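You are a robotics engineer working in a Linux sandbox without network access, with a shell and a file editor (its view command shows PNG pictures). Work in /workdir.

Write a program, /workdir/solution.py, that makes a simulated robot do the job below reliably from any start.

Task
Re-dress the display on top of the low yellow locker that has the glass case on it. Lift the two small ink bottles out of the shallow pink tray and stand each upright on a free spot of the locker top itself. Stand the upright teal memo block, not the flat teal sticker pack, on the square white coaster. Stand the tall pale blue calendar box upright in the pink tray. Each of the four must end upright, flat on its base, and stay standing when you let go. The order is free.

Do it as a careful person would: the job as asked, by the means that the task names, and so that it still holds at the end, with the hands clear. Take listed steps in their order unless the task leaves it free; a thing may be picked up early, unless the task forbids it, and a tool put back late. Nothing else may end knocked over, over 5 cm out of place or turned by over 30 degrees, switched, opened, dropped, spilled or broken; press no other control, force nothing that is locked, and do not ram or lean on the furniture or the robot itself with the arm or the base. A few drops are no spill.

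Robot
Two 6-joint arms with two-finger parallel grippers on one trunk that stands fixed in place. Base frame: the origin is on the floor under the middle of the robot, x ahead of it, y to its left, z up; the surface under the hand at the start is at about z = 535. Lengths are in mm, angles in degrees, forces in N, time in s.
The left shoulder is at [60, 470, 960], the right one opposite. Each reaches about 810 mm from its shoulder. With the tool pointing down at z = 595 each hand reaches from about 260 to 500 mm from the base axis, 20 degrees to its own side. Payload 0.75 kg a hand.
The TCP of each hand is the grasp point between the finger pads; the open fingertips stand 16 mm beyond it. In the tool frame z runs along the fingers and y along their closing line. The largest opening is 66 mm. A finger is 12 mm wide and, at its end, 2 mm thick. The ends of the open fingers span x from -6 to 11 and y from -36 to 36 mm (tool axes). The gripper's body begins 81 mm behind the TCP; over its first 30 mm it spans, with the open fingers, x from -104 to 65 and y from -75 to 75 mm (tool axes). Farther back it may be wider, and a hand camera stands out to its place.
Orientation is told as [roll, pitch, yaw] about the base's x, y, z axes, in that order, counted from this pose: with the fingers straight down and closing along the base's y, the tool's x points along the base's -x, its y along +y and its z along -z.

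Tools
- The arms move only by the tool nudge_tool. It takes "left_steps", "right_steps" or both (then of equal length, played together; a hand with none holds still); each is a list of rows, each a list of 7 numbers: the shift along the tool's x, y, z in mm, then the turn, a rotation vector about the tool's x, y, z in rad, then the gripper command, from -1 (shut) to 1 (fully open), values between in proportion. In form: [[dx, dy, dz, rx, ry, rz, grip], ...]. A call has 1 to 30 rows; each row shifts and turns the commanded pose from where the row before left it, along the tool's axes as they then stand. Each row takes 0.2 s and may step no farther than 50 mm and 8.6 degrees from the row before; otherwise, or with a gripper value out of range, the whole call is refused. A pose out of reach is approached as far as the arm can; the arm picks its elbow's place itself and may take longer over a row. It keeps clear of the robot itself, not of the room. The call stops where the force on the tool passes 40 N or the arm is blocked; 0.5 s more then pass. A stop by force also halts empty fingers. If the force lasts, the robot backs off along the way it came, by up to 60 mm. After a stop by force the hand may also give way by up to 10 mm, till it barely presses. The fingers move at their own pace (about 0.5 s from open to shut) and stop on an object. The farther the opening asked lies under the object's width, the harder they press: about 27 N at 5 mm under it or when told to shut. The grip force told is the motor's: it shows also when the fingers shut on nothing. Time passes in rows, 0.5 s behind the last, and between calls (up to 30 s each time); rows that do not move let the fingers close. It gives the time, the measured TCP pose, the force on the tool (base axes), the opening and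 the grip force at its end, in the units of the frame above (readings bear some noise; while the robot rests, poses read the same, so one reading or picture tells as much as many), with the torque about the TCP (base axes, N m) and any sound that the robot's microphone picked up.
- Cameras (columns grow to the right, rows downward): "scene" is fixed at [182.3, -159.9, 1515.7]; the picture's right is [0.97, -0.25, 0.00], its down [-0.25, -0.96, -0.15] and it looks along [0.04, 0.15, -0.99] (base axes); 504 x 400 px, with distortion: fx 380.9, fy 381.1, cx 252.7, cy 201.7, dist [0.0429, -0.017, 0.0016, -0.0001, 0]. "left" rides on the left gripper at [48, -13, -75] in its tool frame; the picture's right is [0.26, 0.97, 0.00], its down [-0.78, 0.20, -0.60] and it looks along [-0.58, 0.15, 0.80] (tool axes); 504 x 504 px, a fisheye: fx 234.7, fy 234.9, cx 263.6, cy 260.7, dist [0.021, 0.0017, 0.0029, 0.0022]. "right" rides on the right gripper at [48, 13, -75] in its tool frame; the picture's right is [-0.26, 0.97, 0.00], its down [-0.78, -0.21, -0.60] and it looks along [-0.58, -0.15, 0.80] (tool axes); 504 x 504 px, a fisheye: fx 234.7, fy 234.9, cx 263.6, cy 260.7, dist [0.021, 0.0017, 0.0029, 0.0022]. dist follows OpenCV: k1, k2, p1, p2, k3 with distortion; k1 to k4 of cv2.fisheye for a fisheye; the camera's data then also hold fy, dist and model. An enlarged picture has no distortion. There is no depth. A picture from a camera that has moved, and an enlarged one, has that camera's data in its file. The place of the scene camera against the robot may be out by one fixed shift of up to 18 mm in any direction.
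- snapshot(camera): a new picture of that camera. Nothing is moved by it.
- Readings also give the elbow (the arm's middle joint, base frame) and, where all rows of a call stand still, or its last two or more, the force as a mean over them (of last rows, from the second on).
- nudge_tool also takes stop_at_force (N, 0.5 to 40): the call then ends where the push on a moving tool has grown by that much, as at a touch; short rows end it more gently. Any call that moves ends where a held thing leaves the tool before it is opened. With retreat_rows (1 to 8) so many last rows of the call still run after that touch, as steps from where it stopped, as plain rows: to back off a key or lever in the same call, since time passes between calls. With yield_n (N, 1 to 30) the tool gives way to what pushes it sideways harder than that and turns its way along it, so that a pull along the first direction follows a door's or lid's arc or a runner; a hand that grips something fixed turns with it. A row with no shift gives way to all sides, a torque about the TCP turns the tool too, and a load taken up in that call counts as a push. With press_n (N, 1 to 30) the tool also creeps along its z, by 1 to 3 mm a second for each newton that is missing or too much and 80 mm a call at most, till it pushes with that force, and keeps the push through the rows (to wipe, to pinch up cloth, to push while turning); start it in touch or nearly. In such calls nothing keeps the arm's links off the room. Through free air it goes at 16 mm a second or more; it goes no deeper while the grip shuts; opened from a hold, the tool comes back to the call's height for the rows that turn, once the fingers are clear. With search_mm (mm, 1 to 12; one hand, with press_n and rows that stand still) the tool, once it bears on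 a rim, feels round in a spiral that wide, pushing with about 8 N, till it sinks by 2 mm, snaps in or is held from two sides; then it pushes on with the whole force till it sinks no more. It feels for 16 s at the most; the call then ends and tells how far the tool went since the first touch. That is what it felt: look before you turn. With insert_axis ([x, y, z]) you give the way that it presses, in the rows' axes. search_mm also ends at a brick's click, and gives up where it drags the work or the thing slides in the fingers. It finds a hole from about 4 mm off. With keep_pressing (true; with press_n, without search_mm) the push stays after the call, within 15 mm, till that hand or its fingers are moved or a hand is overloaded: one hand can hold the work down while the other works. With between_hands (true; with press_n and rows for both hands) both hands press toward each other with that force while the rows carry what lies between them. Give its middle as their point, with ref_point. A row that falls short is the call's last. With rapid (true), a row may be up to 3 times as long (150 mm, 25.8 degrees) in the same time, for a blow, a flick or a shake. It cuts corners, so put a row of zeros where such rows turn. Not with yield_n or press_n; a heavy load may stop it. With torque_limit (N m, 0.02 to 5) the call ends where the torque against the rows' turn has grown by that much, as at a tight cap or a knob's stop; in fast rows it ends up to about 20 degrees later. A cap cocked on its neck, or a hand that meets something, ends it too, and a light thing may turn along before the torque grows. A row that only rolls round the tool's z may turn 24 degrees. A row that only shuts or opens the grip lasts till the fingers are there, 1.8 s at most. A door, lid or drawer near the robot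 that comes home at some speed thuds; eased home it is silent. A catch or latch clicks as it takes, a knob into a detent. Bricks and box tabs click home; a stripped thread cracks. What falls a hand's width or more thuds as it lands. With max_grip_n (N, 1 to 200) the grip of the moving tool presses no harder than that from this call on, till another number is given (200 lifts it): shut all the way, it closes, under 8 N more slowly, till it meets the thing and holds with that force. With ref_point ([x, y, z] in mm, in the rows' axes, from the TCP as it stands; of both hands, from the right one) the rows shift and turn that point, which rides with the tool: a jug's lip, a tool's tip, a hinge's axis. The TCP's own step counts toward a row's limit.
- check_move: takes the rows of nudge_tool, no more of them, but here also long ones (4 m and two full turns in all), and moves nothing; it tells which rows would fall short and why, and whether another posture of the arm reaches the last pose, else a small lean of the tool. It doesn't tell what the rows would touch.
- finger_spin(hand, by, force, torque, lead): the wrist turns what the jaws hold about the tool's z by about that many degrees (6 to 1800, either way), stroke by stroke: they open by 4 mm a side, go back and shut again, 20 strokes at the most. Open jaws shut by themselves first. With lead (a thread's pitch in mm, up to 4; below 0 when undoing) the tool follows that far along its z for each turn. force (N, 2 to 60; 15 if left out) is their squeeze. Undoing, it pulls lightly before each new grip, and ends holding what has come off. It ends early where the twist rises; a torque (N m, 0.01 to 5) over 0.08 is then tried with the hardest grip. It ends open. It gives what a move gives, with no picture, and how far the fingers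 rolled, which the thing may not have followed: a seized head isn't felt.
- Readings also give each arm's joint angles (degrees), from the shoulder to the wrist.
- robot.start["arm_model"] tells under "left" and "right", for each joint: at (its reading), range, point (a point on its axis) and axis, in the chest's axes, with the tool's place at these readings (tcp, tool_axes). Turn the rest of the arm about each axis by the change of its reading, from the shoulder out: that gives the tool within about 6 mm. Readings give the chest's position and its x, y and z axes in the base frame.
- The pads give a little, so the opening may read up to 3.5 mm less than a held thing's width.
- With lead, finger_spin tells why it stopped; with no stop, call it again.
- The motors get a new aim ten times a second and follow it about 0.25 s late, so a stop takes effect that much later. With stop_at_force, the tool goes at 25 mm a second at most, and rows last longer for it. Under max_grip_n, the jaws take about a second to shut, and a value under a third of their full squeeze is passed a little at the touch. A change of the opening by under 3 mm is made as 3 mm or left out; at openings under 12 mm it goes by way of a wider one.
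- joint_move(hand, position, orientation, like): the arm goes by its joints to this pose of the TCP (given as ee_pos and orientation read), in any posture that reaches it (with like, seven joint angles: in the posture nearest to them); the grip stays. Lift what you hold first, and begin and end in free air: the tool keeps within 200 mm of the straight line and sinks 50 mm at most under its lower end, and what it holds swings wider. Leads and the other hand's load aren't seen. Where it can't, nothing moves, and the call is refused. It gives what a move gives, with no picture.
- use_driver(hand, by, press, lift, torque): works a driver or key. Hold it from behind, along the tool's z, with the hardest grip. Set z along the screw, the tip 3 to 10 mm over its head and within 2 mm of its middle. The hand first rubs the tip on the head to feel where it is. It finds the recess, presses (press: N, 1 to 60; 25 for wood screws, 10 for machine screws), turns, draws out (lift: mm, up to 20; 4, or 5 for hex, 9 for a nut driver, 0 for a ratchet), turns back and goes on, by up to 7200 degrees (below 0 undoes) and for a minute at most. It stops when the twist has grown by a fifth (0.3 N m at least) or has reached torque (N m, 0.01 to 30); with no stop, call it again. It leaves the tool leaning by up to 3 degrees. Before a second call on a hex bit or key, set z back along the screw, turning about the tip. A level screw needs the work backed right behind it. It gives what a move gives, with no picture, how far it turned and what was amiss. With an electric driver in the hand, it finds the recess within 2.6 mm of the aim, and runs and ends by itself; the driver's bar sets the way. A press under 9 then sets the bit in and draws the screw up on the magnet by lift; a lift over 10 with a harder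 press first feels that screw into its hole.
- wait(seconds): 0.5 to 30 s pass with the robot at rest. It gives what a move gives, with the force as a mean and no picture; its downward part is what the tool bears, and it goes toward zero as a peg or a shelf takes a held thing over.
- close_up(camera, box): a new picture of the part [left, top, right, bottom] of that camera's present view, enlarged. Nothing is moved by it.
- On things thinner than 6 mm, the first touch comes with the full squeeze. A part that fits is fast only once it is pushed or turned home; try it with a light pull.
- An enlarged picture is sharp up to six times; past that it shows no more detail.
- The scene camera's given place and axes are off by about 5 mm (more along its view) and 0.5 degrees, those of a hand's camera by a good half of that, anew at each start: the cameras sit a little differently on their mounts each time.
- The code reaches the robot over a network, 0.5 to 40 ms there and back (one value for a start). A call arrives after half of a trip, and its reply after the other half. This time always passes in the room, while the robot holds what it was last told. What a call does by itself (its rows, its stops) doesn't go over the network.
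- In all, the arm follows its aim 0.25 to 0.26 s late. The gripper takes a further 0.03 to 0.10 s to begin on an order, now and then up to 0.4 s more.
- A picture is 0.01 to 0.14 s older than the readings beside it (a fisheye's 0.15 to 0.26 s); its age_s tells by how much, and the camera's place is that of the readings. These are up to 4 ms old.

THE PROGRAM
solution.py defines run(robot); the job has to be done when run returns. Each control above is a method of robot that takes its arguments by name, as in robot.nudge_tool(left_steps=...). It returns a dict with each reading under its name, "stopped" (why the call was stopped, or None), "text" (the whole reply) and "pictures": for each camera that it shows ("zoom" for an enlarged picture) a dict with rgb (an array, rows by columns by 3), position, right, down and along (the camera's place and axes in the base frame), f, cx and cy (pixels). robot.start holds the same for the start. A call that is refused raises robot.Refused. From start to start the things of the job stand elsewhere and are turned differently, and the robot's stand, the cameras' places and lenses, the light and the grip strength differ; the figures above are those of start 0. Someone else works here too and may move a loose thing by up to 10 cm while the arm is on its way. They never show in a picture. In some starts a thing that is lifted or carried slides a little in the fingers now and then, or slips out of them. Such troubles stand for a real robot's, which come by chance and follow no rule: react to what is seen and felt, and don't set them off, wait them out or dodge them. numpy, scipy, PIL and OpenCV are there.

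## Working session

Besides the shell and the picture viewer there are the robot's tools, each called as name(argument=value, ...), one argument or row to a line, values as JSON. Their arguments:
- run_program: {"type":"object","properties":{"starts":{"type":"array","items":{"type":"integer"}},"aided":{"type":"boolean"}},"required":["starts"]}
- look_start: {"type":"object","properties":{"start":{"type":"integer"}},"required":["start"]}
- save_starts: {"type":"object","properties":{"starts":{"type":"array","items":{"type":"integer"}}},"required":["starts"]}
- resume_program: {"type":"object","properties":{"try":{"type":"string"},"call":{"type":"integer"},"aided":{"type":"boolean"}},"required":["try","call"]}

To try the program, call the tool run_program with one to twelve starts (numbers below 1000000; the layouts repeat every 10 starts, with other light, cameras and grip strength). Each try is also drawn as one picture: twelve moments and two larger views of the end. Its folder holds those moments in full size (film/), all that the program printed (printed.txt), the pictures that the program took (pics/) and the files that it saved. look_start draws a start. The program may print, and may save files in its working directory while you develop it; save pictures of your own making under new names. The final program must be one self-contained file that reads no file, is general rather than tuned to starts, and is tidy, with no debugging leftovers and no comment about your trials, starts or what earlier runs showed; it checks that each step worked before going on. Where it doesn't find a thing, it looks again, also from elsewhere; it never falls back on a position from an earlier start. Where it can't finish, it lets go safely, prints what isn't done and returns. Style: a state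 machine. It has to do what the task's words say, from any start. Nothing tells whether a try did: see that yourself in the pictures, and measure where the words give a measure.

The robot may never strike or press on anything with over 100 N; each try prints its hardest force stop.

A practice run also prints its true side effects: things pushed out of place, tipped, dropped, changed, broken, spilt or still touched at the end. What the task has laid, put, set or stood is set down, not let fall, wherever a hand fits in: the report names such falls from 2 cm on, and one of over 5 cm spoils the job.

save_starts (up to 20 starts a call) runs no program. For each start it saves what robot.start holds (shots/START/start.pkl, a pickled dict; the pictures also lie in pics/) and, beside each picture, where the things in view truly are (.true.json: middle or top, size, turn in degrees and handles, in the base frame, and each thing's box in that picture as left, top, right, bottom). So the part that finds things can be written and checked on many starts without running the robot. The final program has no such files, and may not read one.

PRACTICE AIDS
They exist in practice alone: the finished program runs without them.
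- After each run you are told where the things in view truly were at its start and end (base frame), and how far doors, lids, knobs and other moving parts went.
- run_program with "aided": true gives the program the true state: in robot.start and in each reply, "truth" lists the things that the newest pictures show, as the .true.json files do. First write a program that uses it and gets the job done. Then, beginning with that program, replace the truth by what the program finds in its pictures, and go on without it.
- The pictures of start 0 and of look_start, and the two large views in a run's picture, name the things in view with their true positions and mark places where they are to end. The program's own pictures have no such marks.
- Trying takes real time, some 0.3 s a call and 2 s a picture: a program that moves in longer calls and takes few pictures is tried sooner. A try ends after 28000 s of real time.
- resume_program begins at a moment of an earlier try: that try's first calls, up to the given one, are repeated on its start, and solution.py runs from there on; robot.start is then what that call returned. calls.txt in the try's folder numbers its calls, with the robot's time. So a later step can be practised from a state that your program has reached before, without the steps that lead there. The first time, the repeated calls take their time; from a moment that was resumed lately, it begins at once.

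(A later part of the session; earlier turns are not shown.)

```bash
cd /workdir && cat src/a_geometry.py src/b_things.py src/c_view.py src/d_arm.py
```

```text
"""Re-dress the display on the yellow locker.

The arms read their own pose only roughly, so every picture is matched against
the outlines of the known things: one filter keeps the poses of the things and
the errors of the cameras. A state machine then moves one thing at a time and
looks again after every step. Lengths are in mm, angles in rad.
"""
import itertools

import cv2
import numpy as np
from scipy.spatial import ConvexHull
from scipy.spatial.transform import Rotation

TOP = 535.0  # height of the locker top
DEG = np.pi / 180
TOOL_DOWN = np.diag([-1.0, 1.0, -1.0, 1.0])
HANDS = ("left", "right")
BARRED = 1000.0  # the cost of what cannot be done


# ------------------------------------------------------------------ geometry

def frame(shift=(0, 0, 0), turn=(0, 0, 0)):
    """Poses (..., 4, 4) from shifts and rotation vectors."""
    shift, turn = np.broadcast_arrays(np.asarray(shift, float), np.asarray(turn, float))
    pose = np.zeros(shift.shape[:-1] + (4, 4))
    rotation = Rotation.from_rotvec(turn.reshape(-1, 3).copy()).as_matrix()
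    pose[..., :3, :3] = rotation.reshape(shift.shape + (3,))
    pose[..., :3, 3] = shift
    pose[..., 3, 3] = 1
    return pose


def vec(x, y, z):
    return np.stack(np.broadcast_arrays(x, y, z), -1).astype(float)


def flat(x, y, z, yaw):
    """Level poses."""
    return frame(vec(x, y, z), vec(0, 0, yaw))


def heading(pose):
    return np.arctan2(pose[1, 0], pose[0, 0])


def grid(*axes):
    """All combinations of the given values, one flat array for each."""
    return [a.ravel() for a in np.meshgrid(*axes, indexing="ij")]


def unit(v):
    return v / (np.linalg.norm(v, axis=-1, keepdims=True) + 1e-12)


def ramp(x, zero, one):
    return np.clip((x - zero) / (one - zero), 0, 1)


def closeness(gap, wanted):
    """A cost that grows as a gap shrinks below the wanted one, and bars a touch."""
    return 8 * ramp(gap, wanted, 0) ** 2 + BARRED * (gap < 2) * (1.1 - gap / 20)


def turned(pose, vectors):
    return vectors @ np.swapaxes(pose[..., :3, :3], -1, -2)


def placed(pose, points):
    return turned(pose, points) + pose[..., None, :3, 3]


def inverse(pose):
    back = np.zeros_like(pose)
    back[..., :3, :3] = np.swapaxes(pose[..., :3, :3], -1, -2)
    back[..., :3, 3] = -(back[..., :3, :3] @ pose[..., :3, 3:])[..., 0]
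    back[..., 3, 3] = 1
    return back


def nudged(pose, step):
    """The pose shifted by step[:3] and turned about its own origin by step[3:] (base axes)."""
    step = np.asarray(step, float)
    new = frame(turn=step[..., 3:]) @ pose
    new[..., :3, 3] = pose[..., :3, 3] + step[..., :3]
    return new


def difference(start, end):
    """The step that nudged() needs to get from start to end."""
    rotation = end[..., :3, :3] @ np.swapaxes(start[..., :3, :3], -1, -2)
    turn = Rotation.from_matrix(rotation.reshape(-1, 3, 3)).as_rotvec().reshape(rotation.shape[:-1])
    return np.concatenate([end[..., :3, 3] - start[..., :3, 3], turn], -1)


def leverage(pose, points, directions):
    """How far each part of such a step moves these points along these directions."""
    return np.c_[directions, np.cross(points - pose[:3, 3], directions)]


def offset(start, end):
    """How far apart two poses are; a degree counts about as much as a millimetre."""
    return np.linalg.norm(difference(start, end) * (1, 1, 1, 50, 50, 50), axis=-1)


def between(start, end, spin, shares):
    """Poses along the straight line from start to end that turn by spin about the vertical."""
    rest = difference(start, nudged(end, (0, 0, 0, 0, 0, -spin)))
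    return nudged(nudged(start, shares[:, None] * rest), shares[:, None] * (0, 0, 0, 0, 0, spin))


def raised(pose, height):
    return frame(vec(0, 0, height)) @ pose


def block(x, y, z):
    """Corners of a box; each argument is a (low, high) pair or a centred size."""
    spans = [(-s / 2, s / 2) if np.isscalar(s) else s for s in (x, y, z)]
    return np.array(list(itertools.product(*spans)), float)


def drum(radius, low, high):
    angle, z = grid(np.arange(12) * 30 * DEG, [low, high])
    return vec(radius * np.cos(angle), radius * np.sin(angle), z)


class Solid:
    """A convex piece. One with a colour shows in pictures; one without is clear glass or robot."""

    def __init__(self, corners, colour=None, pitch=11.0, keep=None, roughness=0.4):
        hull = ConvexHull(corners)
        self.corners, self.colour, self.roughness = corners, colour, roughness
        self.centre = corners.mean(0)
        self.radius = np.linalg.norm(corners - self.centre, axis=1).max()
        self.planes = np.unique(hull.equations.round(5) + 0.0, axis=0)
        points, tangents, faces = [], [], []
        for i, others in enumerate(hull.neighbors):
            for j in others[others > i]:
                normals = hull.equations[[i, j], :3]
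                a, b = corners[np.intersect1d(hull.simplices[i], hull.simplices[j])]
                if normals[0] @ normals[1] > 0.9999 or (keep and not keep(a, b)):
                    continue
                count = max(1, round(np.linalg.norm(b - a) / pitch))
                points += [a + (b - a) * (k + 0.5) / count for k in range(count)]
                tangents += [unit(b - a)] * count
                faces += [normals] * count
        self.points, self.tangents, self.faces = map(np.array, (points, tangents, faces))
        self.skin = np.vstack([corners, self.points])

    def outline(self, pose, eye):
        """Edge points, their outward directions as seen from eye, and which lie on the silhouette."""
        points = placed(pose, self.points)
        sight = points - eye
        first, second = (turned(pose, self.faces[:, k]) for k in (0, 1))
        rim = ((first * sight).sum(-1) < 0) != ((second * sight).sum(-1) < 0)
        outward = unit(np.cross(turned(pose, self.tangents), sight))
        outward *= np.sign((outward * (first + second)).sum(-1, keepdims=True))
        return points, outward, rim

    def distance(self, pose, points):
        """Distance of points from the piece, negative inside (a lower bound off its edges)."""
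        local = placed(inverse(pose), points)
        return (local @ self.planes[:, :3].T + self.planes[:, 3]).max(-1)

    def hides(self, pose, eye, points, grow=0.0):
        """Which points cannot be seen from eye for this piece."""
        back = inverse(pose)
        start, end = (placed(back, p) @ self.planes[:, :3].T + self.planes[:, 3] - grow
                      for p in (eye[None], points))
        share = start / (start - end + 1e-12)
        enter = np.where(start > 0, np.where(end < 0, share, 2), 0).max(-1)
        leave = np.where((start <= 0) & (end > 0), share, 1).min(-1)
        return enter < leave


# -------------------------------------------------------------------- things

class Thing:
    """A known shape (origin in the middle of its base) and where it is believed to be."""

    def __init__(self, name, solids, size=None, period=180):
        self.name, self.solids, self.size = name, solids, size
        self.period = period * DEG  # it looks the same after this turn
        self.furniture = name == "locker"
        self.shown = [s for s in solids if s.colour]
        self.skin = np.vstack([s.skin for s in solids])
        self.pose = None
        self.known = False  # found, and not missed since
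        self.handled = False  # it may have been knocked over
        self.hold = None  # its pose in the tool frame while it is held
        self.sure_hold = None  # the last such pose that was beyond doubt
        self.visible = 0.0  # share of its outline that the last picture could show
        self.sighting = 0.0  # share of that which the picture confirmed
        self.small = self.shown[-1].radius < 30

    @property
    def middle(self):
        return placed(self.pose, self.solids[0].centre[None])[0]

    @property
    def bottom(self):
        return placed(self.pose, self.skin)[:, 2].min()

    @property
    def top(self):
        return placed(self.pose, self.skin)[:, 2].max()

    @property
    def upright(self):
        return self.pose[2, 2] > np.cos(10 * DEG)

    @property
    def in_sight(self):
        """Whether the last picture showed it where it is believed to be."""
        return self.visible >= 0.15 and self.sighting >= 0.5

    @property
    def beyond_doubt(self):
        return self.visible >= 0.25 and self.sighting >= 0.8

    @property
    def evidence(self):
        """How strongly the last picture spoke for its pose (or against it, below zero)."""
        return self.visible * (self.sighting - 0.5)

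    def fits(self, opening):
        """Whether fingers this far apart can be holding it."""
        return min(abs(opening + 1.5 - width) for width in self.size) < 4

    def rests(self):
        """The ways in which it can lie on a level surface, the upright one first."""
        if self.size is None:
            return [np.eye(4)]
        ways = [frame(turn=turn) @ frame(-vec(0, 0, self.size[2] / 2))
                for turn in ((90 * DEG, 0, 0), (0, 90 * DEG, 0))]
        return [np.eye(4)] + [raised(way, -placed(way, self.skin)[:, 2].min()) for way in ways]


def carton(name, size, colour, movable=False, period=180):
    solid = Solid(block(size[0], size[1], (0, size[2])), colour)
    return Thing(name, [solid], size if movable else None, period)


def bottle(name, cap_colour):
    """Of a bottle, only the ink's surface and the cap look the same from every side."""
    solids = [Solid(block(42, 34, (0, 38))),
              Solid(block(35.5, 27.5, (29, 32)), "not ground", 5, roughness=0.8),
              Solid(drum(13, 42, 56), cap_colour, 7)]
    return Thing(name, solids, (42, 34, 56))


def bookmark_glass(name, height, lean, middle, colour):
    strips = placed(frame(middle, (0, lean * DEG, 0)), block(7, 36, 200))
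    return Thing(name, [Solid(drum(34, 0, height)), Solid(strips, colour, 14, roughness=2)], period=1)


LOCKER_DEPTH = 400.0


def make_things():
    def long_top_edge(a, b):
        return a[2] == b[2] == 0 and a[0] == b[0]

    locker = Solid(block(LOCKER_DEPTH, 1100, (-400, 0)), "yellow", 20, long_top_edge)
    wall = Solid(block((LOCKER_DEPTH / 2 + 22, 400), 1800, (0, 900)), pitch=2000)
    shelf = Solid(block((151, 312), 322, (110, 750)), "shelf blue", 25, lambda a, b: min(a[2], b[2]) < 750, 3)
    margin = Solid(block((151, 312), 440, (110, 750)), pitch=25)
    return [
        Thing("locker", [locker, shelf, margin, wall]),
        carton("tray", (139.4, 109.4, 13.4), "pink"),
        carton("coaster", (95, 95, 4), "white", period=90),
        carton("memo block", (85, 30, 100), "teal", True),
        carton("calendar box", (120, 45, 110), "pale blue", True),
        bottle("white-capped bottle", "white"),
        bottle("black-capped bottle", "dark"),
        carton("teal sticker pack", (55, 75, 8), "mint"),
        carton("pink sticker pack", (55, 75, 8), "salmon"),
        bookmark_glass("tall glass", 130, 15, (13, 0, 105), "cream"),
        bookmark_glass("low glass", 75, 28, (31, 0, 98), "pale blue"),
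    ]


# ------------------------------------------------------------------ pictures

def lens_pose(picture):
    axes = np.array([picture[k] for k in ("right", "down", "along")], float).T
    return frame(picture["position"], Rotation.from_matrix(axes).as_rotvec())


def patches(pixels, gap):
    """The groups of these pixels that lie within gap of each other, the largest first."""
    groups = cv2.connectedComponents(cv2.dilate(pixels.astype(np.uint8), np.ones((gap, gap))))[1] * pixels
    sizes = np.bincount(groups.ravel())[1:]
    return [groups == 1 + k for k in np.argsort(-sizes) if sizes[k] > 20]


def hull(pixels):
    filled = np.zeros(pixels.shape, np.uint8)
    return cv2.fillConvexPoly(filled, cv2.convexHull(cv2.findNonZero(pixels.astype(np.uint8))), 1) > 0


def largest_patch(pixels):
    groups = patches(cv2.medianBlur(pixels.astype(np.uint8), 3) > 0, 13)
    return (hull(groups[0]) if groups else np.zeros(pixels.shape)).astype(np.float32)


class View:
    """One picture with its lens. Colours are told relative to the locker's yellow."""

    def __init__(self, picture):
        self.lens = picture
        self.f = picture["f"]
        self.pose = lens_pose(picture)
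        self.screens = []  # (solid, pose, grow) of the robot's parts
        self.rgb = picture["rgb"].astype(np.float32)
        self.colours = self.classify()
        self.inside = np.zeros(self.rgb.shape[:2], np.float32)
        self.inside[3:-3, 3:-3] = 1
        if picture.get("model") == "fisheye":
            row, column = np.indices(self.inside.shape)
            self.inside *= np.hypot(column - picture["cx"], row - picture["cy"]) < 1.11 * self.f

    def classify(self):
        """For each colour, how well each pixel fits it (0 to 1)."""
        log = np.log(cv2.GaussianBlur(self.rgb, (0, 0), 0.7) + 6)
        light, red, blue = log[..., 1], log[..., 0] - log[..., 1], log[..., 2] - log[..., 1]
        top = (blue < -0.35) & (np.abs(red - 0.07) < 0.2) & (light > np.log(50))
        if top.sum() > 500:
            top &= light >= np.percentile(light[top], 40)
            typical = [np.median(c[top]) for c in (light, red, blue)]
        else:
            typical = np.log(150), 0.1, -0.56
        light, red, blue = (c - np.float32(t) for c, t in zip((light, red, blue), typical))
        blue = blue * np.float32(-0.56 / typical[2])

        def band(x, a, b, c, d):
            return np.minimum(ramp(x, a, b), ramp(x, d, c))

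        lit = ramp(light, -1.6, -1.3)
        pale = ramp(blue, 0.22, 0.36) * ramp(light, -1.0, -0.7)
        yellow = ramp(blue, 0.28, 0.16) * band(red, -0.28, -0.18, 0.1, 0.18) * lit
        pink = ramp(red, 0.07, 0.16) * ramp(blue, 0.16, 0.3) * ramp(light + red, -1.4, -1.1)
        ground = np.maximum(yellow, pink)
        return {
            "yellow": yellow,
            "pink": pink,
            "teal": ramp(red, -0.25, -0.36) * band(blue, 0.08, 0.2, 0.62, 0.75) * lit,
            "white": pale * band(red, -0.26, -0.19, 0.0, 0.07),
            "cream": pale * band(red, -0.16, -0.11, 0.07, 0.14),
            "pale blue": pale * band(red, -0.42, -0.32, -0.07, 0.0) * ramp(blue, 0.3, 0.48),
            "mint": pale * band(red, -0.4, -0.33, -0.17, -0.1) * ramp(blue, 0.66, 0.58),
            "salmon": pale * band(red, 0.0, 0.06, 0.18, 0.25),
            "dark": ramp(light + red, 0.0, -0.3) * (1 - ground),
            "not ground": 1 - ground,
            "shelf blue": largest_patch((blue - red > 1.02) & (blue > 0.68) & (lit > 0.5)),
            "ground": ground,
        }

    @property
    def eye(self):
        return self.pose[:3, 3]

    def project(self, points):
        lens = self.lens
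        x, y, z = np.moveaxis(((points - self.eye) @ self.pose[:3, :3]).astype(np.float32), -1, 0)
        k = [float(v) for v in lens.get("dist", [0] * 5)]
        if lens.get("model") == "fisheye":
            radius = np.hypot(x, y) + 1e-6
            angle = np.arctan2(radius, z)
            r2 = angle * angle
            scale = angle * (1 + r2 * (k[0] + r2 * (k[1] + r2 * (k[2] + r2 * k[3])))) / radius
            x, y = x * scale, y * scale
        else:
            x, y = (np.clip(c / np.maximum(z, 1), -2, 2) for c in (x, y))
            r2 = x * x + y * y
            scale = 1 + r2 * (k[0] + r2 * (k[1] + r2 * k[4]))
            x, y = (x * scale + 2 * k[2] * x * y + k[3] * (r2 + 2 * x * x),
                    y * scale + 2 * k[3] * x * y + k[2] * (r2 + 2 * y * y))
        return x * self.f + lens["cx"], y * lens.get("fy", self.f) + lens["cy"]

    def sample(self, image, points):
        """The image's values where these points appear."""
        shape = points.shape[:-1]
        count = int(np.prod(shape))
        maps = [np.resize(c.astype(np.float32), (count // 1024 + 1, 1024))
                for c in self.project(points)]
        values = cv2.remap(image, *maps, cv2.INTER_LINEAR)
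        return values.reshape((-1,) + image.shape[2:])[:count].reshape(shape + image.shape[2:])

    def sees(self, points, screens=()):
        """Which points are in the picture and neither behind the robot nor behind the screens."""
        seen = self.sample(self.inside, points) > 0.99
        for solid, pose, grow in [*self.screens, *screens]:
            seen[seen] = ~solid.hides(pose, self.eye, points[seen], grow)
        return seen

    def mask(self, solids):
        """The pixels that these (solid, pose) pairs cover."""
        covered = np.zeros(self.inside.shape, np.float32)
        for solid, pose in solids:
            points = placed(pose, solid.skin)
            points = points[unit(points - self.eye) @ self.pose[:3, 2] > 0.2]
            if len(points):
                hull = cv2.convexHull(np.stack(self.project(points), -1).round().astype(np.int32))
                cv2.fillConvexPoly(covered, hull, 1)
        return covered

    def pixel(self, points):
        """The size of a pixel at these points."""
        return np.linalg.norm(points - self.eye, axis=-1, keepdims=True) / self.f

    def edges(self, colour, points, outward, reach):
        """How many pixels outward of each point this colour ends, and where an end was found."""
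        step = outward * self.pixel(points)
        offsets = np.arange(-reach - 3, reach + 3.1, 0.5)
        lines = points[:, None] + step[:, None] * offsets[:, None]
        fit = self.sample(self.colours[colour], lines)
        mean = (fit[:, :-4] + fit[:, 1:-3] + fit[:, 2:-2] + fit[:, 3:-1] + fit[:, 4:]) / 5
        drop = mean[:, :-8] - mean[:, 8:] + 0.2 * (fit[:, 5:-7] - fit[:, 7:-5])
        best = np.argmax(drop * (1 - 0.4 * np.abs(offsets[6:-6]) / reach), 1)
        found = drop[np.arange(len(points)), best] > 0.45
        where = offsets[6:-6][best]
        for _ in range(2):  # the share of the inner colour, blind to shade on the background
            across = where[:, None] + np.arange(-3, 3.1, 0.5)
            rgb = self.sample(self.rgb, points[:, None] + step[:, None] * across[..., None])
            outer = rgb[:, -2:].mean(1)
            contrast = rgb[:, :3].mean(1) - outer
            probe = contrast - 0.8 * unit(outer) * (contrast * unit(outer)).sum(1, keepdims=True)
            share = ((rgb[:, 2:-2] - outer[:, None]) * probe[:, None]).sum(2)
            share /= (contrast * probe).sum(1, keepdims=True) + 1e-6
            where = where - 2.25 + 0.5 * np.clip(share, 0, 1).sum(1)
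        found &= np.linalg.norm(contrast, axis=1) > 12
        found &= self.sample(self.inside, points + step * (where[:, None] + 2)) > 0.99
        return where, found

    def likeness(self, thing, poses, free):
        """For many poses: how well the thing's colours fill its outline and end there, in the free pixels."""
        product = 1
        for solid in thing.shown:
            points, outward, rim = solid.outline(poses, self.eye)
            sight = unit(points - self.eye)
            for other in thing.shown:
                if other is not solid:
                    rim &= ~other.hides(poses, self.eye, points)
            weight = rim * np.linalg.norm(np.cross(turned(poses, solid.tangents), sight), axis=-1)
            margin = outward * np.maximum(max(2.5, solid.radius / 45), 1.5 * self.pixel(points))
            colour = self.colours[solid.colour]
            around = (1 - 0.8 * colour) * (1 if thing.furniture else 0.6 + 0.4 * self.colours["ground"])
            inner, outer = (self.sample(np.dstack([self.rgb, image]), side[rim])
                            for image, side in ((colour, points - margin), (around, points + margin)))
            contrast = ramp(np.abs(inner - outer)[:, :3].max(1), 8, 30)
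            fit = np.zeros(rim.shape)
            fit[rim] = inner[:, 3] * np.maximum(outer[:, 3], 0.5 * contrast)
            fit[rim] += (0.25 - fit[rim]) * (1 - self.sample(free, points[rim]))
            product = product * ((weight * fit).sum(-1) + 0.3) / (weight.sum(-1) + 1)
        return product ** (1 / len(thing.shown))


# ---------------------------------------------------------------------- arms

def finger(side):
    profile = ((16, -6, 6, 2.5), (-40, -12, 30, 15), (-58, -15, 33, 17), (-85, -15, 22, 20))
    return Solid(np.array([(x, side * y, z) for z, *span, thick in profile
                           for x in span for y in (0, thick)], float))


FINGERS = {side: finger(side) for side in (-1, 1)}
UPPER_ARM, FOREARM, WRIST = 305.9, 300.0, 200.0
LINK = Solid(block((-40, 330), 100, 120), pitch=400)
OPEN = 66.0
# Joints: waist, rise of the upper arm, bend of the elbow, then roll, pitch and roll of the wrist.
LOWEST = np.array([-150, 9.7, 15, -120, 12, -171]) * DEG
HIGHEST = np.array([150, 150, 150, 120, 120, 171]) * DEG
EASY = np.array([10, 5, 15, 30, 15, 20]) * DEG  # a comfortable distance from those limits
SAG = np.array([0, 0.42, 0.1, 0, 0, 0]) * DEG  # a joint trails its command by SAG +- FRICTION
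FRICTION = np.array([0.12, 1.05, 0.28, 0.06, 0.1, 0.05]) * DEG
BEAM = Solid(block((-200, 177), 2000, (-182, -97)), pitch=2000)  # it carries the arms; from the chest
# Balls (x, y, z, radius) on forearm and hand that have to stay off that beam.
FOREARM_BALLS = np.array([(x, 0, 0, 26) for x in (150, 200, 250, 300)], float)
HAND_BALLS = np.array([(0, 0, -160, 28), (0, 0, -120, 28), (-78, 0, -112, 24), (50, 0, -77, 8),
                       (0, 50, -95, 15), (0, -50, -95, 15)], float)


class Trouble(Exception):
    """A step did not work."""


class Camera:
    """A camera on a carrier whose pose is read with a small error."""

    def __init__(self, name, read, picture):
        self.name, self.read = name, read
        self.mount = inverse(read) @ lens_pose(picture)
        self.error = np.zeros(6)
        self.last_look = read

    @property
    def pose(self):
        return nudged(self.read, self.error)


class Arm(Camera):
    """One arm. All poses that go in or out are true ones; the reading's error is allowed for."""

    def __init__(self, robot, name):
        self.robot, self.name = robot, name
        self.side = 1 if name == "left" else -1
        self.take(robot.start)
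        super().__init__(name, self.read, robot.start["pictures"][name])
        self.chest = frame(robot.start["chest position"])
        self.shoulder = self.chest[:3, 3] + (60, 470 * self.side, 0)
        self.grip = 1.0
        self.slack = np.zeros(6)  # where in its friction band each joint is, -1 to 1
        self.load = None
        self.body = [Solid(block((-24, 28), 150, (-112, -81))),
                     Solid(block(80, 80, (-240, -100)), pitch=20),
                     Solid(block((-104, -30), 46, (-145, -81))),
                     Solid(block((38, 65), sorted((0, -28 * self.side)), (-92, -62)))]

    def take(self, reply):
        self.read = frame(reply[f"{self.name}_ee_pos"])
        turn = Rotation.from_euler("xyz", reply[f"{self.name}_orientation"], degrees=True)
        self.read[:3, :3] = turn.as_matrix() @ TOOL_DOWN[:3, :3]
        self.opening = reply[f"{self.name}_gripper_width"]

    def parts(self, opening=None):
        """The hand's solids with their poses in the tool frame."""
        half = (self.opening if opening is None else opening) / 2
        return ([(solid, frame((0, side * half, 0))) for side, solid in FINGERS.items()]
                + [(solid, np.eye(4)) for solid in self.body])

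    def links(self, joints):
        """Frames of upper arm, forearm and tool for these joint angles."""
        waist, rise, bend, roll, pitch, twist = np.moveaxis(joints, -1, 0)
        upper = frame(self.shoulder, vec(0, 0, waist)) @ frame(turn=vec(0, -rise, 0))
        fore = upper @ frame((UPPER_ARM, 0, 0), vec(0, bend, 0))
        tool = (fore @ frame((FOREARM, 0, 0), vec(roll, 0, 0)) @ frame(turn=vec(0, pitch, 0))
                @ frame(turn=vec(twist, 0, 0)) @ frame((WRIST, 0, 0), (0, 90 * DEG, 0)))
        return upper, fore, tool

    def joints(self, poses):
        """The joint angles that the motors read at these poses."""
        poses = nudged(poses, -self.error)
        x, y, z = np.moveaxis(poses[..., :3, 3] - WRIST * poses[..., :3, 2] - self.shoulder, -1, 0)
        stretch = (x * x + y * y + z * z - UPPER_ARM ** 2 - FOREARM ** 2) / (2 * UPPER_ARM * FOREARM)
        waist, bend = np.arctan2(y, x), np.arccos(np.clip(stretch, -1, 1))
        rise = np.arctan2(z, np.hypot(x, y)) + np.arctan2(FOREARM * np.sin(bend),
                                                          UPPER_ARM + FOREARM * np.cos(bend))
        fore = frame(turn=vec(0, 0, waist)) @ frame(turn=vec(0, bend - rise, 0))
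        m = inverse(fore) @ poses @ frame(turn=(0, -90 * DEG, 0))
        return np.stack([waist, rise, bend, np.arctan2(m[..., 1, 0], -m[..., 2, 0]),
                         np.arccos(np.clip(m[..., 0, 0], -1, 1)),
                         np.arctan2(m[..., 0, 1], m[..., 0, 2])], -1)

    def strain(self, poses):
        """A cost for poses near the joints' limits or the robot's body; BARRED or more beyond."""
        joints = self.joints(poses)
        margin = np.minimum(joints - LOWEST, HIGHEST - joints)
        cost = (6 * ramp(margin, EASY, 0) ** 2 + BARRED * (margin < 0) * (1 - margin)).sum(-1)
        gap = np.min([(BEAM.distance(self.chest, placed(link, balls[:, :3])) - balls[:, 3]).min(-1)
                      for link, balls in zip(self.links(joints)[1:], (FOREARM_BALLS, HAND_BALLS))], 0)
        return cost + closeness(gap - 4, 25)

    def follow(self, poses, **options):
        """Go through the poses, one a row, leading each joint by what friction holds it back."""
        joints = self.joints(np.array([self.pose, *poses]))
        if np.abs(np.diff(joints, axis=0)).max() > 90 * DEG:
            raise Trouble("the wrist cannot turn that way")
        slack = [self.slack]
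        for change in np.diff(joints, axis=0):
            slack.append(np.clip(slack[-1] + change / (0.06 * DEG), -1, 1))
        commands = self.links(joints + SAG + FRICTION * np.array(slack))[2]
        rows = []
        for step in difference(np.eye(4), inverse(commands[:-1]) @ commands[1:]):
            count = int(max(np.linalg.norm(step[:3]) / 48, np.linalg.norm(step[3:]) / 0.145)) + 1
            rows += [np.r_[turned(frame(turn=-step[3:] * k / count), step[:3]), step[3:]] / count
                     for k in range(count)]
        self.slack = slack[-1]
        self.play(rows + [np.zeros(6)] * 2, **options)
        if offset(self.pose, poses[-1]) > 35:
            raise Trouble(f"the {self.name} arm fell short of its goal")

    def line(self, start, end, speed):
        """Poses in a straight line, at most speed mm or 7 degrees apart, with a soft start and end."""
        spin = self.spin(start, end)
        step = 10 * difference(*between(start, end, spin, np.array([0, 0.1])))
        length = max(np.linalg.norm(step[:3]) / speed, np.linalg.norm(step[3:]) / (7 * DEG))
        shares = np.linspace(0, 1, int(1.6 * length) + 3)[1:]
        return between(start, end, spin, shares - 0.095 * np.sin(2 * np.pi * shares))

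    def move(self, *goals, speed=35.0, **options):
        corners = [self.pose, *goals]
        self.follow(np.concatenate([self.line(a, b, speed) for a, b in zip(corners, corners[1:])]), **options)

    def reach(self, goal, speed=12.0):
        """Move, and make up for what the soft joints fell short."""
        for _ in range(4):
            if offset(self.pose, goal) < 1.2:
                break
            self.move(goal, speed=speed)

    def spin(self, start, end):
        """The turn about the vertical from start to end, the way round that the wrist allows."""
        a, b = self.joints(np.array([start, end]))
        expected = (b - a) @ (1, 0, 0, -1, 0, -1)
        m = end[:3, :3] @ start[:3, :3].T
        angle = np.arctan2(m[1, 0] - m[0, 1], m[0, 0] + m[1, 1])
        return expected + (angle - expected + np.pi) % (2 * np.pi) - np.pi

    def set_grip(self, opening, **options):
        self.grip = 2 * opening / OPEN - 1
        self.play([np.zeros(6)] * 4, **options)

    def play(self, rows, **options):
        for first in range(0, len(rows), 30):
            steps = [[*map(float, row), self.grip] for row in rows[first:first + 30]]
            reply = self.robot.nudge_tool(**{f"{self.name}_steps": steps}, **options)
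            self.take(reply)
            if reply["stopped"]:
                self.slack = np.zeros(6)
                raise Trouble(f"the {self.name} arm stopped: {reply['stopped']}")
```

```bash
cd /workdir && cat src/e_world.py
```

```text
# --------------------------------------------------------------------- world

class Chart:
    """Where the locker top is bare, and where something other than the known things stands."""

    pitch = 4.0
    cells = vec(*np.meshgrid(np.arange(150, 720, pitch), np.arange(-700, 700, pitch), indexing="ij"), TOP)
    clutter_height = 105.0
    least = 60  # cells; a smaller patch is shade or noise

    def __init__(self):
        self.seen, self.bare = np.zeros((2,) + self.cells.shape[:2])
        self.faced = np.zeros(self.seen.shape, bool)  # in some picture, even if behind a known thing
        self.to_clutter = self.to_doubt = self.to_unknown = np.zeros_like(self.seen)

    def add(self, view, things, inland):
        screens = [(solid, thing.pose, 9) for thing in things
                   for solid in (thing.shown[1:] if thing.furniture else thing.solids)]
        steep = unit(view.eye - self.cells)[..., 2] > 0.6
        seen = (inland > 15) & (view.pixel(self.cells)[..., 0] < 3.5) & steep
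        seen[seen] = view.sees(self.cells[seen])
        self.faced |= seen
        seen[seen] = view.sees(self.cells[seen], screens)
        light = np.log(view.sample(cv2.GaussianBlur(view.rgb[..., 1], (0, 0), 0.7), self.cells) + 12)
        lines = seen & (cv2.morphologyEx(light, cv2.MORPH_BLACKHAT, np.ones((9, 9))) > 0.17)
        covered = seen & (view.sample(view.colours["yellow"], self.cells) < 0.3)
        for patch in patches(covered | lines, 5):  # glass shows only by its frame and its contents
            if (patch & covered).sum() > self.least:
                covered = covered | hull(patch)
        self.seen += seen
        self.bare += seen & ~covered
        clutter = np.zeros_like(seen)
        for patch in patches(self.bare < 0.5 * self.seen, 3):
            clutter |= patch & (patch.sum() > self.least)
        self.to_clutter, self.to_doubt, self.to_unknown = (
            self.pitch * cv2.distanceTransform(free.astype(np.uint8), cv2.DIST_L2, 3).clip(0, 250)
            for free in (~clutter, ~clutter & (self.seen > 0), self.faced | (inland <= 30)))

    def forget(self, thing):
        """What was taken for clutter round here may have been this thing."""
        near = np.linalg.norm(self.cells - thing.pose[:3, 3], axis=-1) < 150
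        near &= self.bare < 0.5 * self.seen
        self.seen[near] = self.bare[near] = self.faced[near] = 0

    def read(self, table, points):
        index = np.rint((points[..., :2] - self.cells[0, 0, :2]) / self.pitch).astype(int)
        return table[tuple(np.moveaxis(np.clip(index, 0, np.array(table.shape) - 1), -1, 0))]

    def crowding(self, points):
        """A cost for bringing sets of points near the clutter or down where no camera has looked."""
        clutter, unknown = (
            np.maximum(self.read(table, points), points[..., 2] - TOP - self.clutter_height).min(-1)
            for table in (self.to_clutter, self.to_unknown))
        return closeness(clutter - 4, 35) + 6 * ramp(unknown, 20, 0)


SURE = 0.65  # a thing is confirmed when this share of its visible outline matches


class World:
    """Where the things stand and how far each camera is off, with one joint covariance."""

    def __init__(self, robot):
        self.robot = robot
        self.arms = [Arm(robot, name) for name in HANDS]
        picture = robot.start["pictures"]["scene"]
        self.scene = Camera("scene", lens_pose(picture), picture)
        self.things = {thing.name: thing for thing in make_things()}
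        self.chart = Chart()
        members = [*self.things.values(), self.scene, *self.arms]
        self.slots = {member: slice(6 * i, 6 * i + 6) for i, member in enumerate(members)}
        self.spread = np.eye(6 * len(members))
        self.doubt(self.scene, 10, 0.6, afresh=True)
        for arm in self.arms:
            self.doubt(arm, 8, (2.5, 2.5, 5), afresh=True)

    @property
    def known(self):
        return [thing for thing in self.things.values() if thing.known]

    def holder(self, thing):
        return next((arm for arm in self.arms if arm.load is thing), None)

    def doubt(self, member, shift, degrees, afresh=False):
        """Add to the uncertainty of a pose."""
        slot = self.slots[member]
        if afresh:
            self.spread[slot] = self.spread[:, slot] = 0
        sigma = np.r_[np.ones(3) * shift, np.ones(3) * degrees * DEG]
        self.spread[slot, slot] += np.diag(sigma ** 2)

    def put(self, thing, pose):
        """Start over with this pose for the thing."""
        thing.pose, thing.known = pose, True
        if self.holder(thing):
            thing.hold = inverse(self.holder(thing).pose) @ pose
            self.doubt(thing, (2, 3, 2), 1 if thing.small else 3, afresh=True)
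        elif thing.furniture:
            self.doubt(thing, (15, 15, 0.5), (0.1, 0.1, 1), afresh=True)
        elif thing.name.endswith("glass"):
            self.doubt(thing, (15, 15, 2), (1, 2, 15), afresh=True)
        elif thing.handled and not thing.small:
            self.doubt(thing, (15, 15, 2), (2, 2, 15), afresh=True)
        else:
            self.doubt(thing, (15, 15, 0.5), (0.3, 0.3, 15), afresh=True)

    def attach(self, arm, thing):
        """The fingers have closed on the thing, which centres it and squares it more or less."""
        arm.load = thing
        hold = inverse(arm.pose) @ thing.pose
        across = np.argmax(np.abs(hold[1, :3]))
        if across < 2 and np.argmin(np.abs(np.subtract(thing.size[:2], arm.opening + 1))) != across:
            hold, across = hold @ flat(0, 0, 0, np.pi / 2), 1 - across
        axis = hold[:3, across] * np.sign(hold[1, across])
        skew = np.cross(axis, (0, 1, 0))
        hold[:3, 3] -= axis * (axis @ placed(hold, thing.solids[0].centre[None])[0])
        self.put(thing, arm.pose @ frame(turn=skew / 2) @ hold)
        self.doubt(thing, 0, np.abs(skew) / 2 / DEG)
        thing.sure_hold = thing.hold

    def detach(self, arm):
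        """The fingers have let go; the thing is taken to stand where it was held."""
        self.refresh()
        thing, arm.load = arm.load, None
        if thing:
            self.put(thing, flat(*thing.pose[:2, 3], self.floor(thing.pose[None, :3, 3])[0], heading(thing.pose)))

    def refresh(self):
        """Let held things ride with their hands."""
        for arm in self.arms:
            if arm.load:
                arm.load.pose = arm.pose @ arm.load.hold

    def shift(self, step):
        for member, slot in self.slots.items():
            if isinstance(member, Camera):
                member.error = member.error + step[slot]
            elif self.holder(member):
                member.hold = frame(step[slot][:3], step[slot][3:]) @ member.hold
            elif member.known:
                member.pose = nudged(member.pose, step[slot])
        self.refresh()

    def floor(self, points):
        """The height of what a thing would stand on at these points."""
        height = np.full(points.shape[:-1], TOP)
        for base in (self.things["tray"], self.things["coaster"]):
            if base.known:
                probe = vec(points[..., 0], points[..., 1], TOP + 2)
                height[base.solids[0].distance(base.pose, probe) < 0] = TOP + 4
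        return height

    def inland(self, points):
        """How far these points lie from the long edges of the locker top."""
        locker = self.things["locker"]
        return LOCKER_DEPTH / 2 - np.abs(placed(inverse(locker.pose), points)[..., 0])

    # --- looking

    def look(self, camera, wanted=(), doubted=None):
        """Take a picture and bring everything up to date; wanted things are sought everywhere."""
        view = View(self.robot.snapshot(camera=camera.name)["pictures"][camera.name])
        known = self.known
        self.digest(camera, view, wanted, doubted)
        for thing in self.known:
            if thing not in known and not thing.furniture:
                self.chart.forget(thing)
        if self.things["locker"].known:
            self.chart.add(view, self.known, self.inland(Chart.cells))

    def digest(self, camera, view, wanted=(), doubted=None):
        self.refresh()
        if camera in self.arms:
            camera.read[:3, 3] += view.eye - (camera.read @ camera.mount)[:3, 3]
            way = difference(camera.last_look, camera.read) * (1, 1, 1, 200, 200, 25)
            way = min(np.linalg.norm(way), 200)
            self.doubt(camera, 0.4 + 0.04 * way, 0.15 + 0.015 * way)
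            camera.last_look = camera.read
        for thing in self.known:
            if self.holder(thing):  # between the flat pads it mainly slides and pitches
                self.doubt(thing, (1, 0.2, 1), np.array([1, 2, 1]) * (0.15 if thing.small else 0.7))
            else:
                self.doubt(thing, (0.3, 0.3, 0), (0, 0, 0.3))
        spread, total = self.fit(camera, view)
        for thing in self.things.values():
            if not thing.known:
                sought = (thing in wanted or thing is doubted) and (thing.furniture or self.things["locker"].known)
            elif thing is doubted or self.holder(thing) is camera:
                sought = not thing.beyond_doubt
            else:
                sought = thing.evidence < -0.06 and not thing.furniture
            for pose in self.search(view, thing) if sought else ():
                spread, total = self.retry(camera, view, thing, pose, total) or (spread, total)
                if thing.known and thing.beyond_doubt:
                    break
            if self.holder(thing) is camera and thing.beyond_doubt:
                thing.sure_hold = thing.hold
        self.spread = spread

    def retry(self, camera, view, thing, pose, total):
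        """Fit the picture again with the thing at this pose; undo that unless it then matches better."""
        needed = max(0.02, thing.evidence * thing.known) + 0.08 + 0.1 * (pose[2, 2] < 0.5)
        newcomer = None if self.holder(thing) or (thing.known and pose is thing.pose) else thing
        before = [dict(vars(member)) for member in self.slots], self.spread.copy()
        self.shift(-total)
        self.put(thing, pose)
        result = self.fit(camera, view, newcomer)
        if thing.sighting >= 0.2 if thing.furniture else thing.sighting >= SURE and thing.evidence >= needed:
            return result
        for member, state in zip(self.slots, before[0]):
            vars(member).update(state)
        self.spread = before[1]
        self.aim(camera, view)
        return None

    def aim(self, camera, view):
        """Put the picture where its camera is believed to be, and note what the robot hides."""
        view.pose = camera.pose @ camera.mount
        view.screens = []
        for arm in self.arms:
            grow = 3 if arm is camera else 14
            view.screens += [(solid, arm.pose @ pose, grow) for solid, pose in arm.parts()
                             if solid.distance(arm.pose @ pose, view.eye[None]) > grow + 1]
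            view.screens += [(LINK, pose, grow) for pose in arm.links(arm.joints(arm.pose))[:2]]

    def blends(self, view, solid, points, outward, strict):
        """Where the solid's colour goes on beyond its outline and what is behind may account for that.

        That is any known thing and, unless strict, whatever is not the bare top."""
        margin = 3 * outward * view.pixel(points)
        colour = view.colours[solid.colour]
        blends = np.minimum(view.sample(colour, points + margin), view.sample(colour, points - margin)) > 0.5
        if blends.any():
            rays = (points + margin - view.eye)[blends]
            behind = view.eye + rays * (TOP + 1 - view.eye[2]) / np.minimum(rays[:, 2:], -1)
            plain = view.sees(behind, [(other, thing.pose, 0) for thing in self.known for other in thing.solids
                                       if other is not solid and thing.name != "tray" and not thing.furniture])
            if not strict:
                plain &= (self.inland(behind) > 5) & (self.chart.read(self.chart.to_clutter, behind) > 40)
            blends[blends] = ~plain
        return blends

    def clear_outline(self, view, thing, solid, strict):
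        """The points of the solid's outline that can show, their outward directions, and its full length."""
        points, outward, rim = solid.outline(thing.pose, view.eye)
        whole = rim.sum()
        screens = [(other, owner.pose, 0.5 if owner is thing else 1.5)
                   for owner in self.known for other in owner.shown if other is not solid]
        rim[rim] = view.sees(points[rim] + (0, 0, 2.5), screens)
        if rim.any() and not thing.furniture:
            rim[rim] = ~self.blends(view, solid, points[rim], outward[rim], strict)
        return points[rim], outward[rim], whole

    def measure(self, camera, view, reach, newcomer):
        """Rows of the linear system: how far each visible bit of outline is off, in pixels."""
        self.aim(camera, view)
        rows, gaps, noise = [np.zeros((0, len(self.spread)))], [[]], [[]]
        for thing in self.known:
            whole = shown = matched = 0
            for solid in thing.shown if self.holder(thing) in (None, camera) else ():
                points, outward, length = self.clear_outline(view, thing, solid, thing is newcomer)
                whole += length
                if not len(points):
                    continue
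                gap, found = view.edges(solid.colour, points, outward, reach)
                pixel = view.pixel(points)
                row = np.zeros((len(points), len(self.spread)))
                by_camera = leverage(camera.pose, points, outward) / pixel
                if self.holder(thing):
                    row[:, self.slots[thing]] = by_camera @ np.kron(np.eye(2), camera.pose[:3, :3])
                else:
                    row[:, self.slots[thing]] = leverage(thing.pose, points, outward) / pixel
                    row[:, self.slots[camera]] = -by_camera
                sigma = np.hypot(0.5, solid.roughness / pixel[:, 0])
                shown += len(points)
                matched += (found & (np.abs(gap) < 2 * sigma + 0.3)).sum()
                rows.append(row[found])
                gaps.append(gap[found])
                noise.append(sigma[found])
            thing.visible, thing.sighting = shown / max(whole, 1), matched / max(shown, 1)
        return np.vstack(rows), np.concatenate(gaps), np.concatenate(noise)

    def fit(self, camera, view, newcomer=None):
        """Move all poses till the outlines match the picture. Gives the covariance and the change."""
        prior = np.linalg.inv(self.spread)
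        total = np.zeros(len(prior))
        for reach in (5, 4, 3, 3) if camera is self.scene else (24, 18, 12, 8, 5, 4, 4):
            rows, gaps, noise = self.measure(camera, view, reach, newcomer)
            step = np.zeros(len(prior))
            for _ in range(4):
                misfit = (gaps - rows @ step) / np.maximum(2 * noise, reach / 2 - 1)
                weighted = rows.T / (2 * noise * (1 + misfit ** 2)) ** 2
                information = prior + weighted @ rows
                step = np.linalg.solve(information, weighted @ gaps - prior @ total)
            self.shift(step)
            total += step
        self.measure(camera, view, 4, newcomer)
        return np.linalg.inv(information), total

    def candidates(self, view, thing, image):
        """Poses in which the thing might be, going by where its colour shows."""
        if thing.furniture:
            x, y = grid(np.arange(340, 560, 5), np.arange(-400, 200, 7))
            return flat(x, y, TOP, 0)
        if self.holder(thing):
            along, down, pitch, roll = grid(np.arange(-24, 25, 4), np.arange(-12, 45, 4),
                                            np.arange(-28, 29, 4), [-10, -5, 0, 5, 10])
            slides = frame(vec(along, 0, down), vec(roll, pitch, 0) * DEG)
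            return self.holder(thing).pose @ slides @ thing.sure_hold
        pitch = 3 if thing.small else 5
        x, y = grid(np.arange(150, 700, pitch), np.arange(-600, 600, pitch))
        spots = vec(x, y, TOP)
        spots = spots[(self.inland(spots) > 10) & (view.pixel(spots)[:, 0] < thing.shown[-1].radius / 7.5)]
        near = self.things["tray"].pose if thing.pose is None and thing.small else thing.pose
        if near is not None:
            spots = spots[np.linalg.norm(spots - near[:3, 3], axis=1) < 200]
        if thing.size:
            spots[:, 2] = self.floor(spots)
        solid, poses = thing.shown[-1], []
        probes = solid.centre + 0.7 * (solid.corners - solid.centre)
        for rest in thing.rests() if thing.handled else [np.eye(4)]:
            period = thing.period if rest[2, 2] > 0.9 else 2 * np.pi
            for yaw in np.arange(0, period - 0.01, 8 * DEG):
                turn = flat(0, 0, 0, yaw) @ rest
                filled = view.sample(image, spots[:, None] + placed(turn, probes)).mean(1)
                best = np.argsort(-filled)[:120]
                poses.append(frame(spots[best[filled[best] > 0.25]]) @ turn)
        return np.concatenate(poses)

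    def search(self, view, thing):
        """Poses worth trying: the one believed, then a few unlike ones that explain the picture better."""
        if thing.known and thing.sighting > 0.2:
            yield thing.pose
        taken = [(solid, other.pose) for other in self.known for solid in other.shown
                 if other is not thing and other.evidence > -0.1 and not other.furniture
                 and not (thing.size and other.name == "tray") and not self.holder(thing)]
        free = view.inside * cv2.erode(1 - view.mask(taken + [screen[:2] for screen in view.screens]), None)
        poses = self.candidates(view, thing, view.colours[thing.shown[-1].colour] * free)
        if not len(poses):
            return
        scores = view.likeness(thing, poses, free) - 0.1 * (poses[:, 2, 2] < 0.5)
        least = 0.06 if thing.furniture else 0.5 if thing.pose is None else 0.3
        if thing.known:
            least = max(least, view.likeness(thing, thing.pose[None], free)[0] + 0.03)
        for _ in range(1 if thing.furniture else 3):
            if scores.max() <= least:
                return
            best = poses[np.argmax(scores)]
            scores[offset(best, poses) < 15] = 0
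            if thing.pose is not None and thing.period > DEG:  # of look-alike turns, the nearest
                turns = best @ flat(0, 0, 0, np.arange(0, 6.2, thing.period))
                best = turns[np.argmin(offset(thing.pose, turns))]
            yield best
```

```bash
cd /workdir && cat src/f_plan.py
```

```text
# ------------------------------------------------------------------ planning

BASES = {"white-capped bottle": "locker", "black-capped bottle": "locker",
         "calendar box": "tray", "memo block": "coaster"}
HOVER = 85.0  # how far behind the grasp the hand stops to look
LIFT = 32.0  # how high things are carried: over the tray's rim, and no real fall if they slip
OVERHUNG = 80.0  # from this far behind the middle of the top, the shelf is too near


def backed(pose, distance):
    """The tool's pose drawn back along its fingers."""
    return pose @ frame((0, 0, -distance))


def gaps(solid, poses, other, pose):
    """The distance of a solid at many poses from another one, where it is under 30 mm."""
    gap = other.distance(pose, placed(poses, solid.centre[None])[:, 0]) - solid.radius
    near = gap < 30
    if near.any():
        gap[near] = np.minimum(other.distance(pose, placed(poses[near], solid.skin)).min(-1),
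                               solid.distance(poses[near], placed(pose, other.skin)).min(-1))
    return gap


def cheapest(costs, count):
    order = np.argsort(costs)[:count]
    return order[costs[order] < BARRED]


def unlike(poses, apart):
    """The numbers of the poses that are this far apart from all that were taken before them."""
    taken, left = [], np.arange(len(poses))
    while len(left):
        taken.append(left[0])
        left = left[offset(poses[left[0]], poses[left]) > apart]
    return taken


class Planner:
    """Chooses grasps, places and ways by their cost in reach and clearance."""

    def __init__(self, world):
        self.world = world
        self.tried = []  # tool poses of earlier grasps, not to be repeated if there are others
        self.hurried = False  # the held thing is to be put down as near by as can be

    def crowding(self, parts, poses, ignore=None):
        """A cost for bringing these parts near anything but the ignored thing."""
        parts = [(solid, poses @ local) for solid, local in parts]
        cost = np.max([self.world.chart.crowding(placed(at, solid.skin)) for solid, at in parts], 0)
        for thing in self.world.known:
            for other in thing.solids if thing is not ignore else ():
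                gap = np.min([gaps(solid, at, other, thing.pose) for solid, at in parts], 0)
                tall = placed(thing.pose, other.corners)[:, 2].max() > TOP + 20
                cost += closeness(gap, 25 if tall else 6)
        return cost

    def access(self, arm, thing, poses):
        """A cost for going in to these poses and out again with the hand open."""
        return np.max([self.crowding(arm.parts(OPEN), at, thing)
                       for at in (poses, backed(poses, 45), backed(poses, HOVER))], 0)

    def grasps(self, arm, thing):
        """Tool poses that hold the thing by two flat sides, with a cost for being awkward."""
        body = thing.solids[0]
        corners = placed(thing.pose, body.corners)
        bottom, top = corners[:, 2].min(), corners[:, 2].max()
        height = top - (26 if top - bottom > 60 else 6)
        poses, costs = [np.zeros((0, 4, 4))], [[]]
        for axis, width in zip(thing.pose[:3, :3].T, np.ptp(body.corners, axis=0)):
            if width > OPEN - 15 or abs(axis[2]) > 0.5:
                continue
            length = np.ptp(corners @ np.cross(axis, (0, 0, 1)))
            flip, lean, skew, along, higher = grid([0, 180], np.arange(-48, 49, 6), np.arange(-8, 9, 4),
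                                                   np.arange(-2, 3) / 10, [0, 4, 9])
            level = flat(*thing.middle[:2], height, np.arctan2(axis[1], axis[0]) + (flip - 90) * DEG)
            poses.append(level @ frame(vec(along * length, 0, higher), vec(0, lean * DEG, 0))
                         @ frame(turn=vec(skew * DEG, 0, 0)) @ TOOL_DOWN)
            costs.append((lean / 20) ** 2 + (skew / 2.2) ** 2 + (12 * along) ** 2 + (higher / 5) ** 2)
        poses, costs = np.concatenate(poses), np.concatenate(costs)
        for pose in self.tried:
            costs = costs + 10 * ramp(offset(pose, poses), 25, 0)
        return poses, costs + 0.002 * offset(arm.pose, poses)

    def room(self, thing, spots, height=0):
        """How much free space the thing would have all round it at this height over these spots."""
        world = self.world
        room = [world.chart.read(world.chart.to_clutter if height else world.chart.to_doubt, spots),
                world.inland(spots) - 15]
        room += [other.solids[0].distance(other.pose, spots + (0, 0, 2)) for other in world.known
                 if other is not thing and not other.furniture and other.top > TOP + height]
        return np.min(room, 0) - np.hypot(*thing.size[:2]) / 2

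    def spots(self, arm, thing):
        """Free spots on the locker top, with a cost for being far, tight or in the way of later work."""
        world = self.world
        spots = world.chart.cells[::4, ::4].reshape(-1, 3)
        spots = spots[placed(inverse(world.things["locker"].pose), spots)[:, 0] < OVERHUNG]
        room = self.room(thing, spots)
        cost = 10 * ramp(room, 50, 12) ** 2 + BARRED * (room < 12)
        reach = np.linalg.norm((spots - arm.shoulder)[:, :2], axis=1)
        cost += 3 * ramp(reach, 450, 560) + BARRED * (reach > 590)
        home = world.things[BASES[thing.name]]
        aim = thing if self.hurried or home.furniture or not home.known else home
        cost += np.linalg.norm(spots - aim.pose[:3, 3], axis=1) / (25 if self.hurried else 100)
        lanes = np.linspace(vec(*thing.pose[:2, 3], TOP), spots, 9)[1:]
        cost += 10 * ramp(self.room(thing, lanes, LIFT).min(0), 10, -40)
        for name in ("calendar box", "memo block"):
            other, base = world.things[name], world.things[BASES[name]]
            if other is not thing and other.known and base.known:
                lane = np.linspace(other.pose[:3, 3], base.pose[:3, 3], 12)
                cost += 4 * ramp(np.linalg.norm(spots[:, None] - lane, axis=2).min(1), 120, 50)
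        best = cheapest(cost, 150)
        return spots[best], cost[best]

    def goals(self, arm, thing, base):
        """Upright poses for the thing on this base, with their costs."""
        if base.furniture:
            spots, costs = self.spots(arm, thing)
            index, yaw = grid(np.arange(len(spots)), heading(thing.pose) + np.arange(0, 360, 30) * DEG)
            return frame(spots[index], vec(0, 0, yaw)), costs[index]
        yaw = np.arange(0, 360, 180 if base.name == "tray" else 45) * DEG
        return base.pose @ flat(0, 0, 4, yaw), 0.5 * np.abs(np.sin(2 * yaw))

    def pair(self, arm, thing, base, grasps, costs):
        """The cheapest of these grasps together with a goal: (cost, grasp, goal)."""
        goals, goal_costs = self.goals(arm, thing, base)
        i, j = grid(np.arange(len(grasps)), np.arange(len(goals)))
        best = BARRED, None, None
        if not len(i):
            return best
        ends = goals[j] @ inverse(thing.pose) @ grasps[i]
        twist = np.abs(arm.joints(ends)[:, 5] - arm.joints(grasps)[i, 5])
        costs = costs[i] + goal_costs[j] + arm.strain(ends) + 0.4 * twist
        order = cheapest(costs, 3000)
        for batch in (order[k:k + 150] for k in range(0, len(order), 150)):
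            if costs[batch[0]] >= best[0]:
                break
            total = costs[batch] + self.access(arm, thing, ends[batch])
            if total.min() < best[0]:
                k = batch[np.argmin(total)]
                best = total.min(), grasps[i[k]], goals[j[k]]
        return best

    def pick(self, thing, base):
        """The best arm and grasp for taking the thing to this base."""
        plans = []
        for arm in self.world.arms:
            grasps, costs = self.grasps(arm, thing)
            if not len(grasps):
                continue
            costs = costs + np.maximum(arm.strain(grasps), arm.strain(backed(grasps, HOVER)))
            if not thing.upright:
                costs += BARRED * (np.abs(thing.pose[:3, 2] @ grasps[:, :3, 2].T + 0.7) > 0.25)
            best = cheapest(costs, 1200)
            if not len(best):
                continue
            grasps, costs = grasps[best], costs[best] + self.access(arm, thing, grasps[best])
            costs += closeness(np.min([gaps(solid, grasps, own, thing.pose)
                                       for solid in arm.body for own in thing.solids], 0), 15)
            best = cheapest(costs, 500)
            if base.furniture:  # there are many spots, so a few unlike grasps will do
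                best = best[unlike(grasps[best], 12)[:24]]
            plans.append((*self.pair(arm, thing, base, grasps[best], costs[best])[:2], arm))
        cost, grasp, arm = min(plans, key=lambda plan: plan[0], default=(BARRED, None, None))
        return cost, arm, grasp

    def risk(self, arm, poses):
        """A cost for passing through these poses with the hand as it is, and with what it holds."""
        load = [(solid, arm.load.hold) for solid in arm.load.solids] if arm.load else []
        cost = arm.strain(poses) + self.crowding(arm.parts() + load, poses, arm.load)
        if arm.load:
            cost += closeness(self.world.inland((poses @ arm.load.hold)[:, :3, 3]) - 12, 35)
        return cost

    def route(self, arm, goal):
        """Corners of a clear way to the goal: straight if it can be, else round or over things."""
        start = arm.pose
        ends = self.risk(arm, np.array([start, goal]))
        across = np.cross(unit((goal - start)[:3, 3]), (0, 0, 1))
        options = sorted(
            (lift / (5 if arm.load else 25) + abs(aside) / 40 + 0.3 * (along != 0.5) + (share != along),
             lift, aside, along, share)
            for lift in (0, 45, 95, 150, 215) for aside in (0, -45, 45, -90, 90, -140, 140)
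            for along in (0.5, 0.25, 0.75) for share in (along, 0.0, 1.0))
        best, best_cost = None, ends.max() + BARRED / 2
        for cost, lift, aside, along, share in options:
            if cost + ends.max() >= best_cost:
                break
            height = max(start[2, 3], goal[2, 3]) + lift
            first, last = (raised(pose, height - pose[2, 3]) for pose in (start, goal))
            via = between(first, last, arm.spin(first, last), np.array([share]))[0]
            via[:3, 3] = (first + along * (last - first))[:3, 3] + aside * across
            corners = [start, first] + ([via] if aside or share != along else []) + [last, goal]
            corners = [b for a, b in zip(corners, corners[1:]) if offset(a, b) > 0.01] or [goal]
            way = np.concatenate([arm.line(a, b, 30) for a, b in zip([start] + corners, corners)])
            cost += self.risk(arm, way).max()
            if cost < best_cost:
                best, best_cost = corners, cost
        if best is None or ends[1] >= BARRED:
            raise Trouble(f"there is no clear way for the {arm.name} hand")
        return best
```

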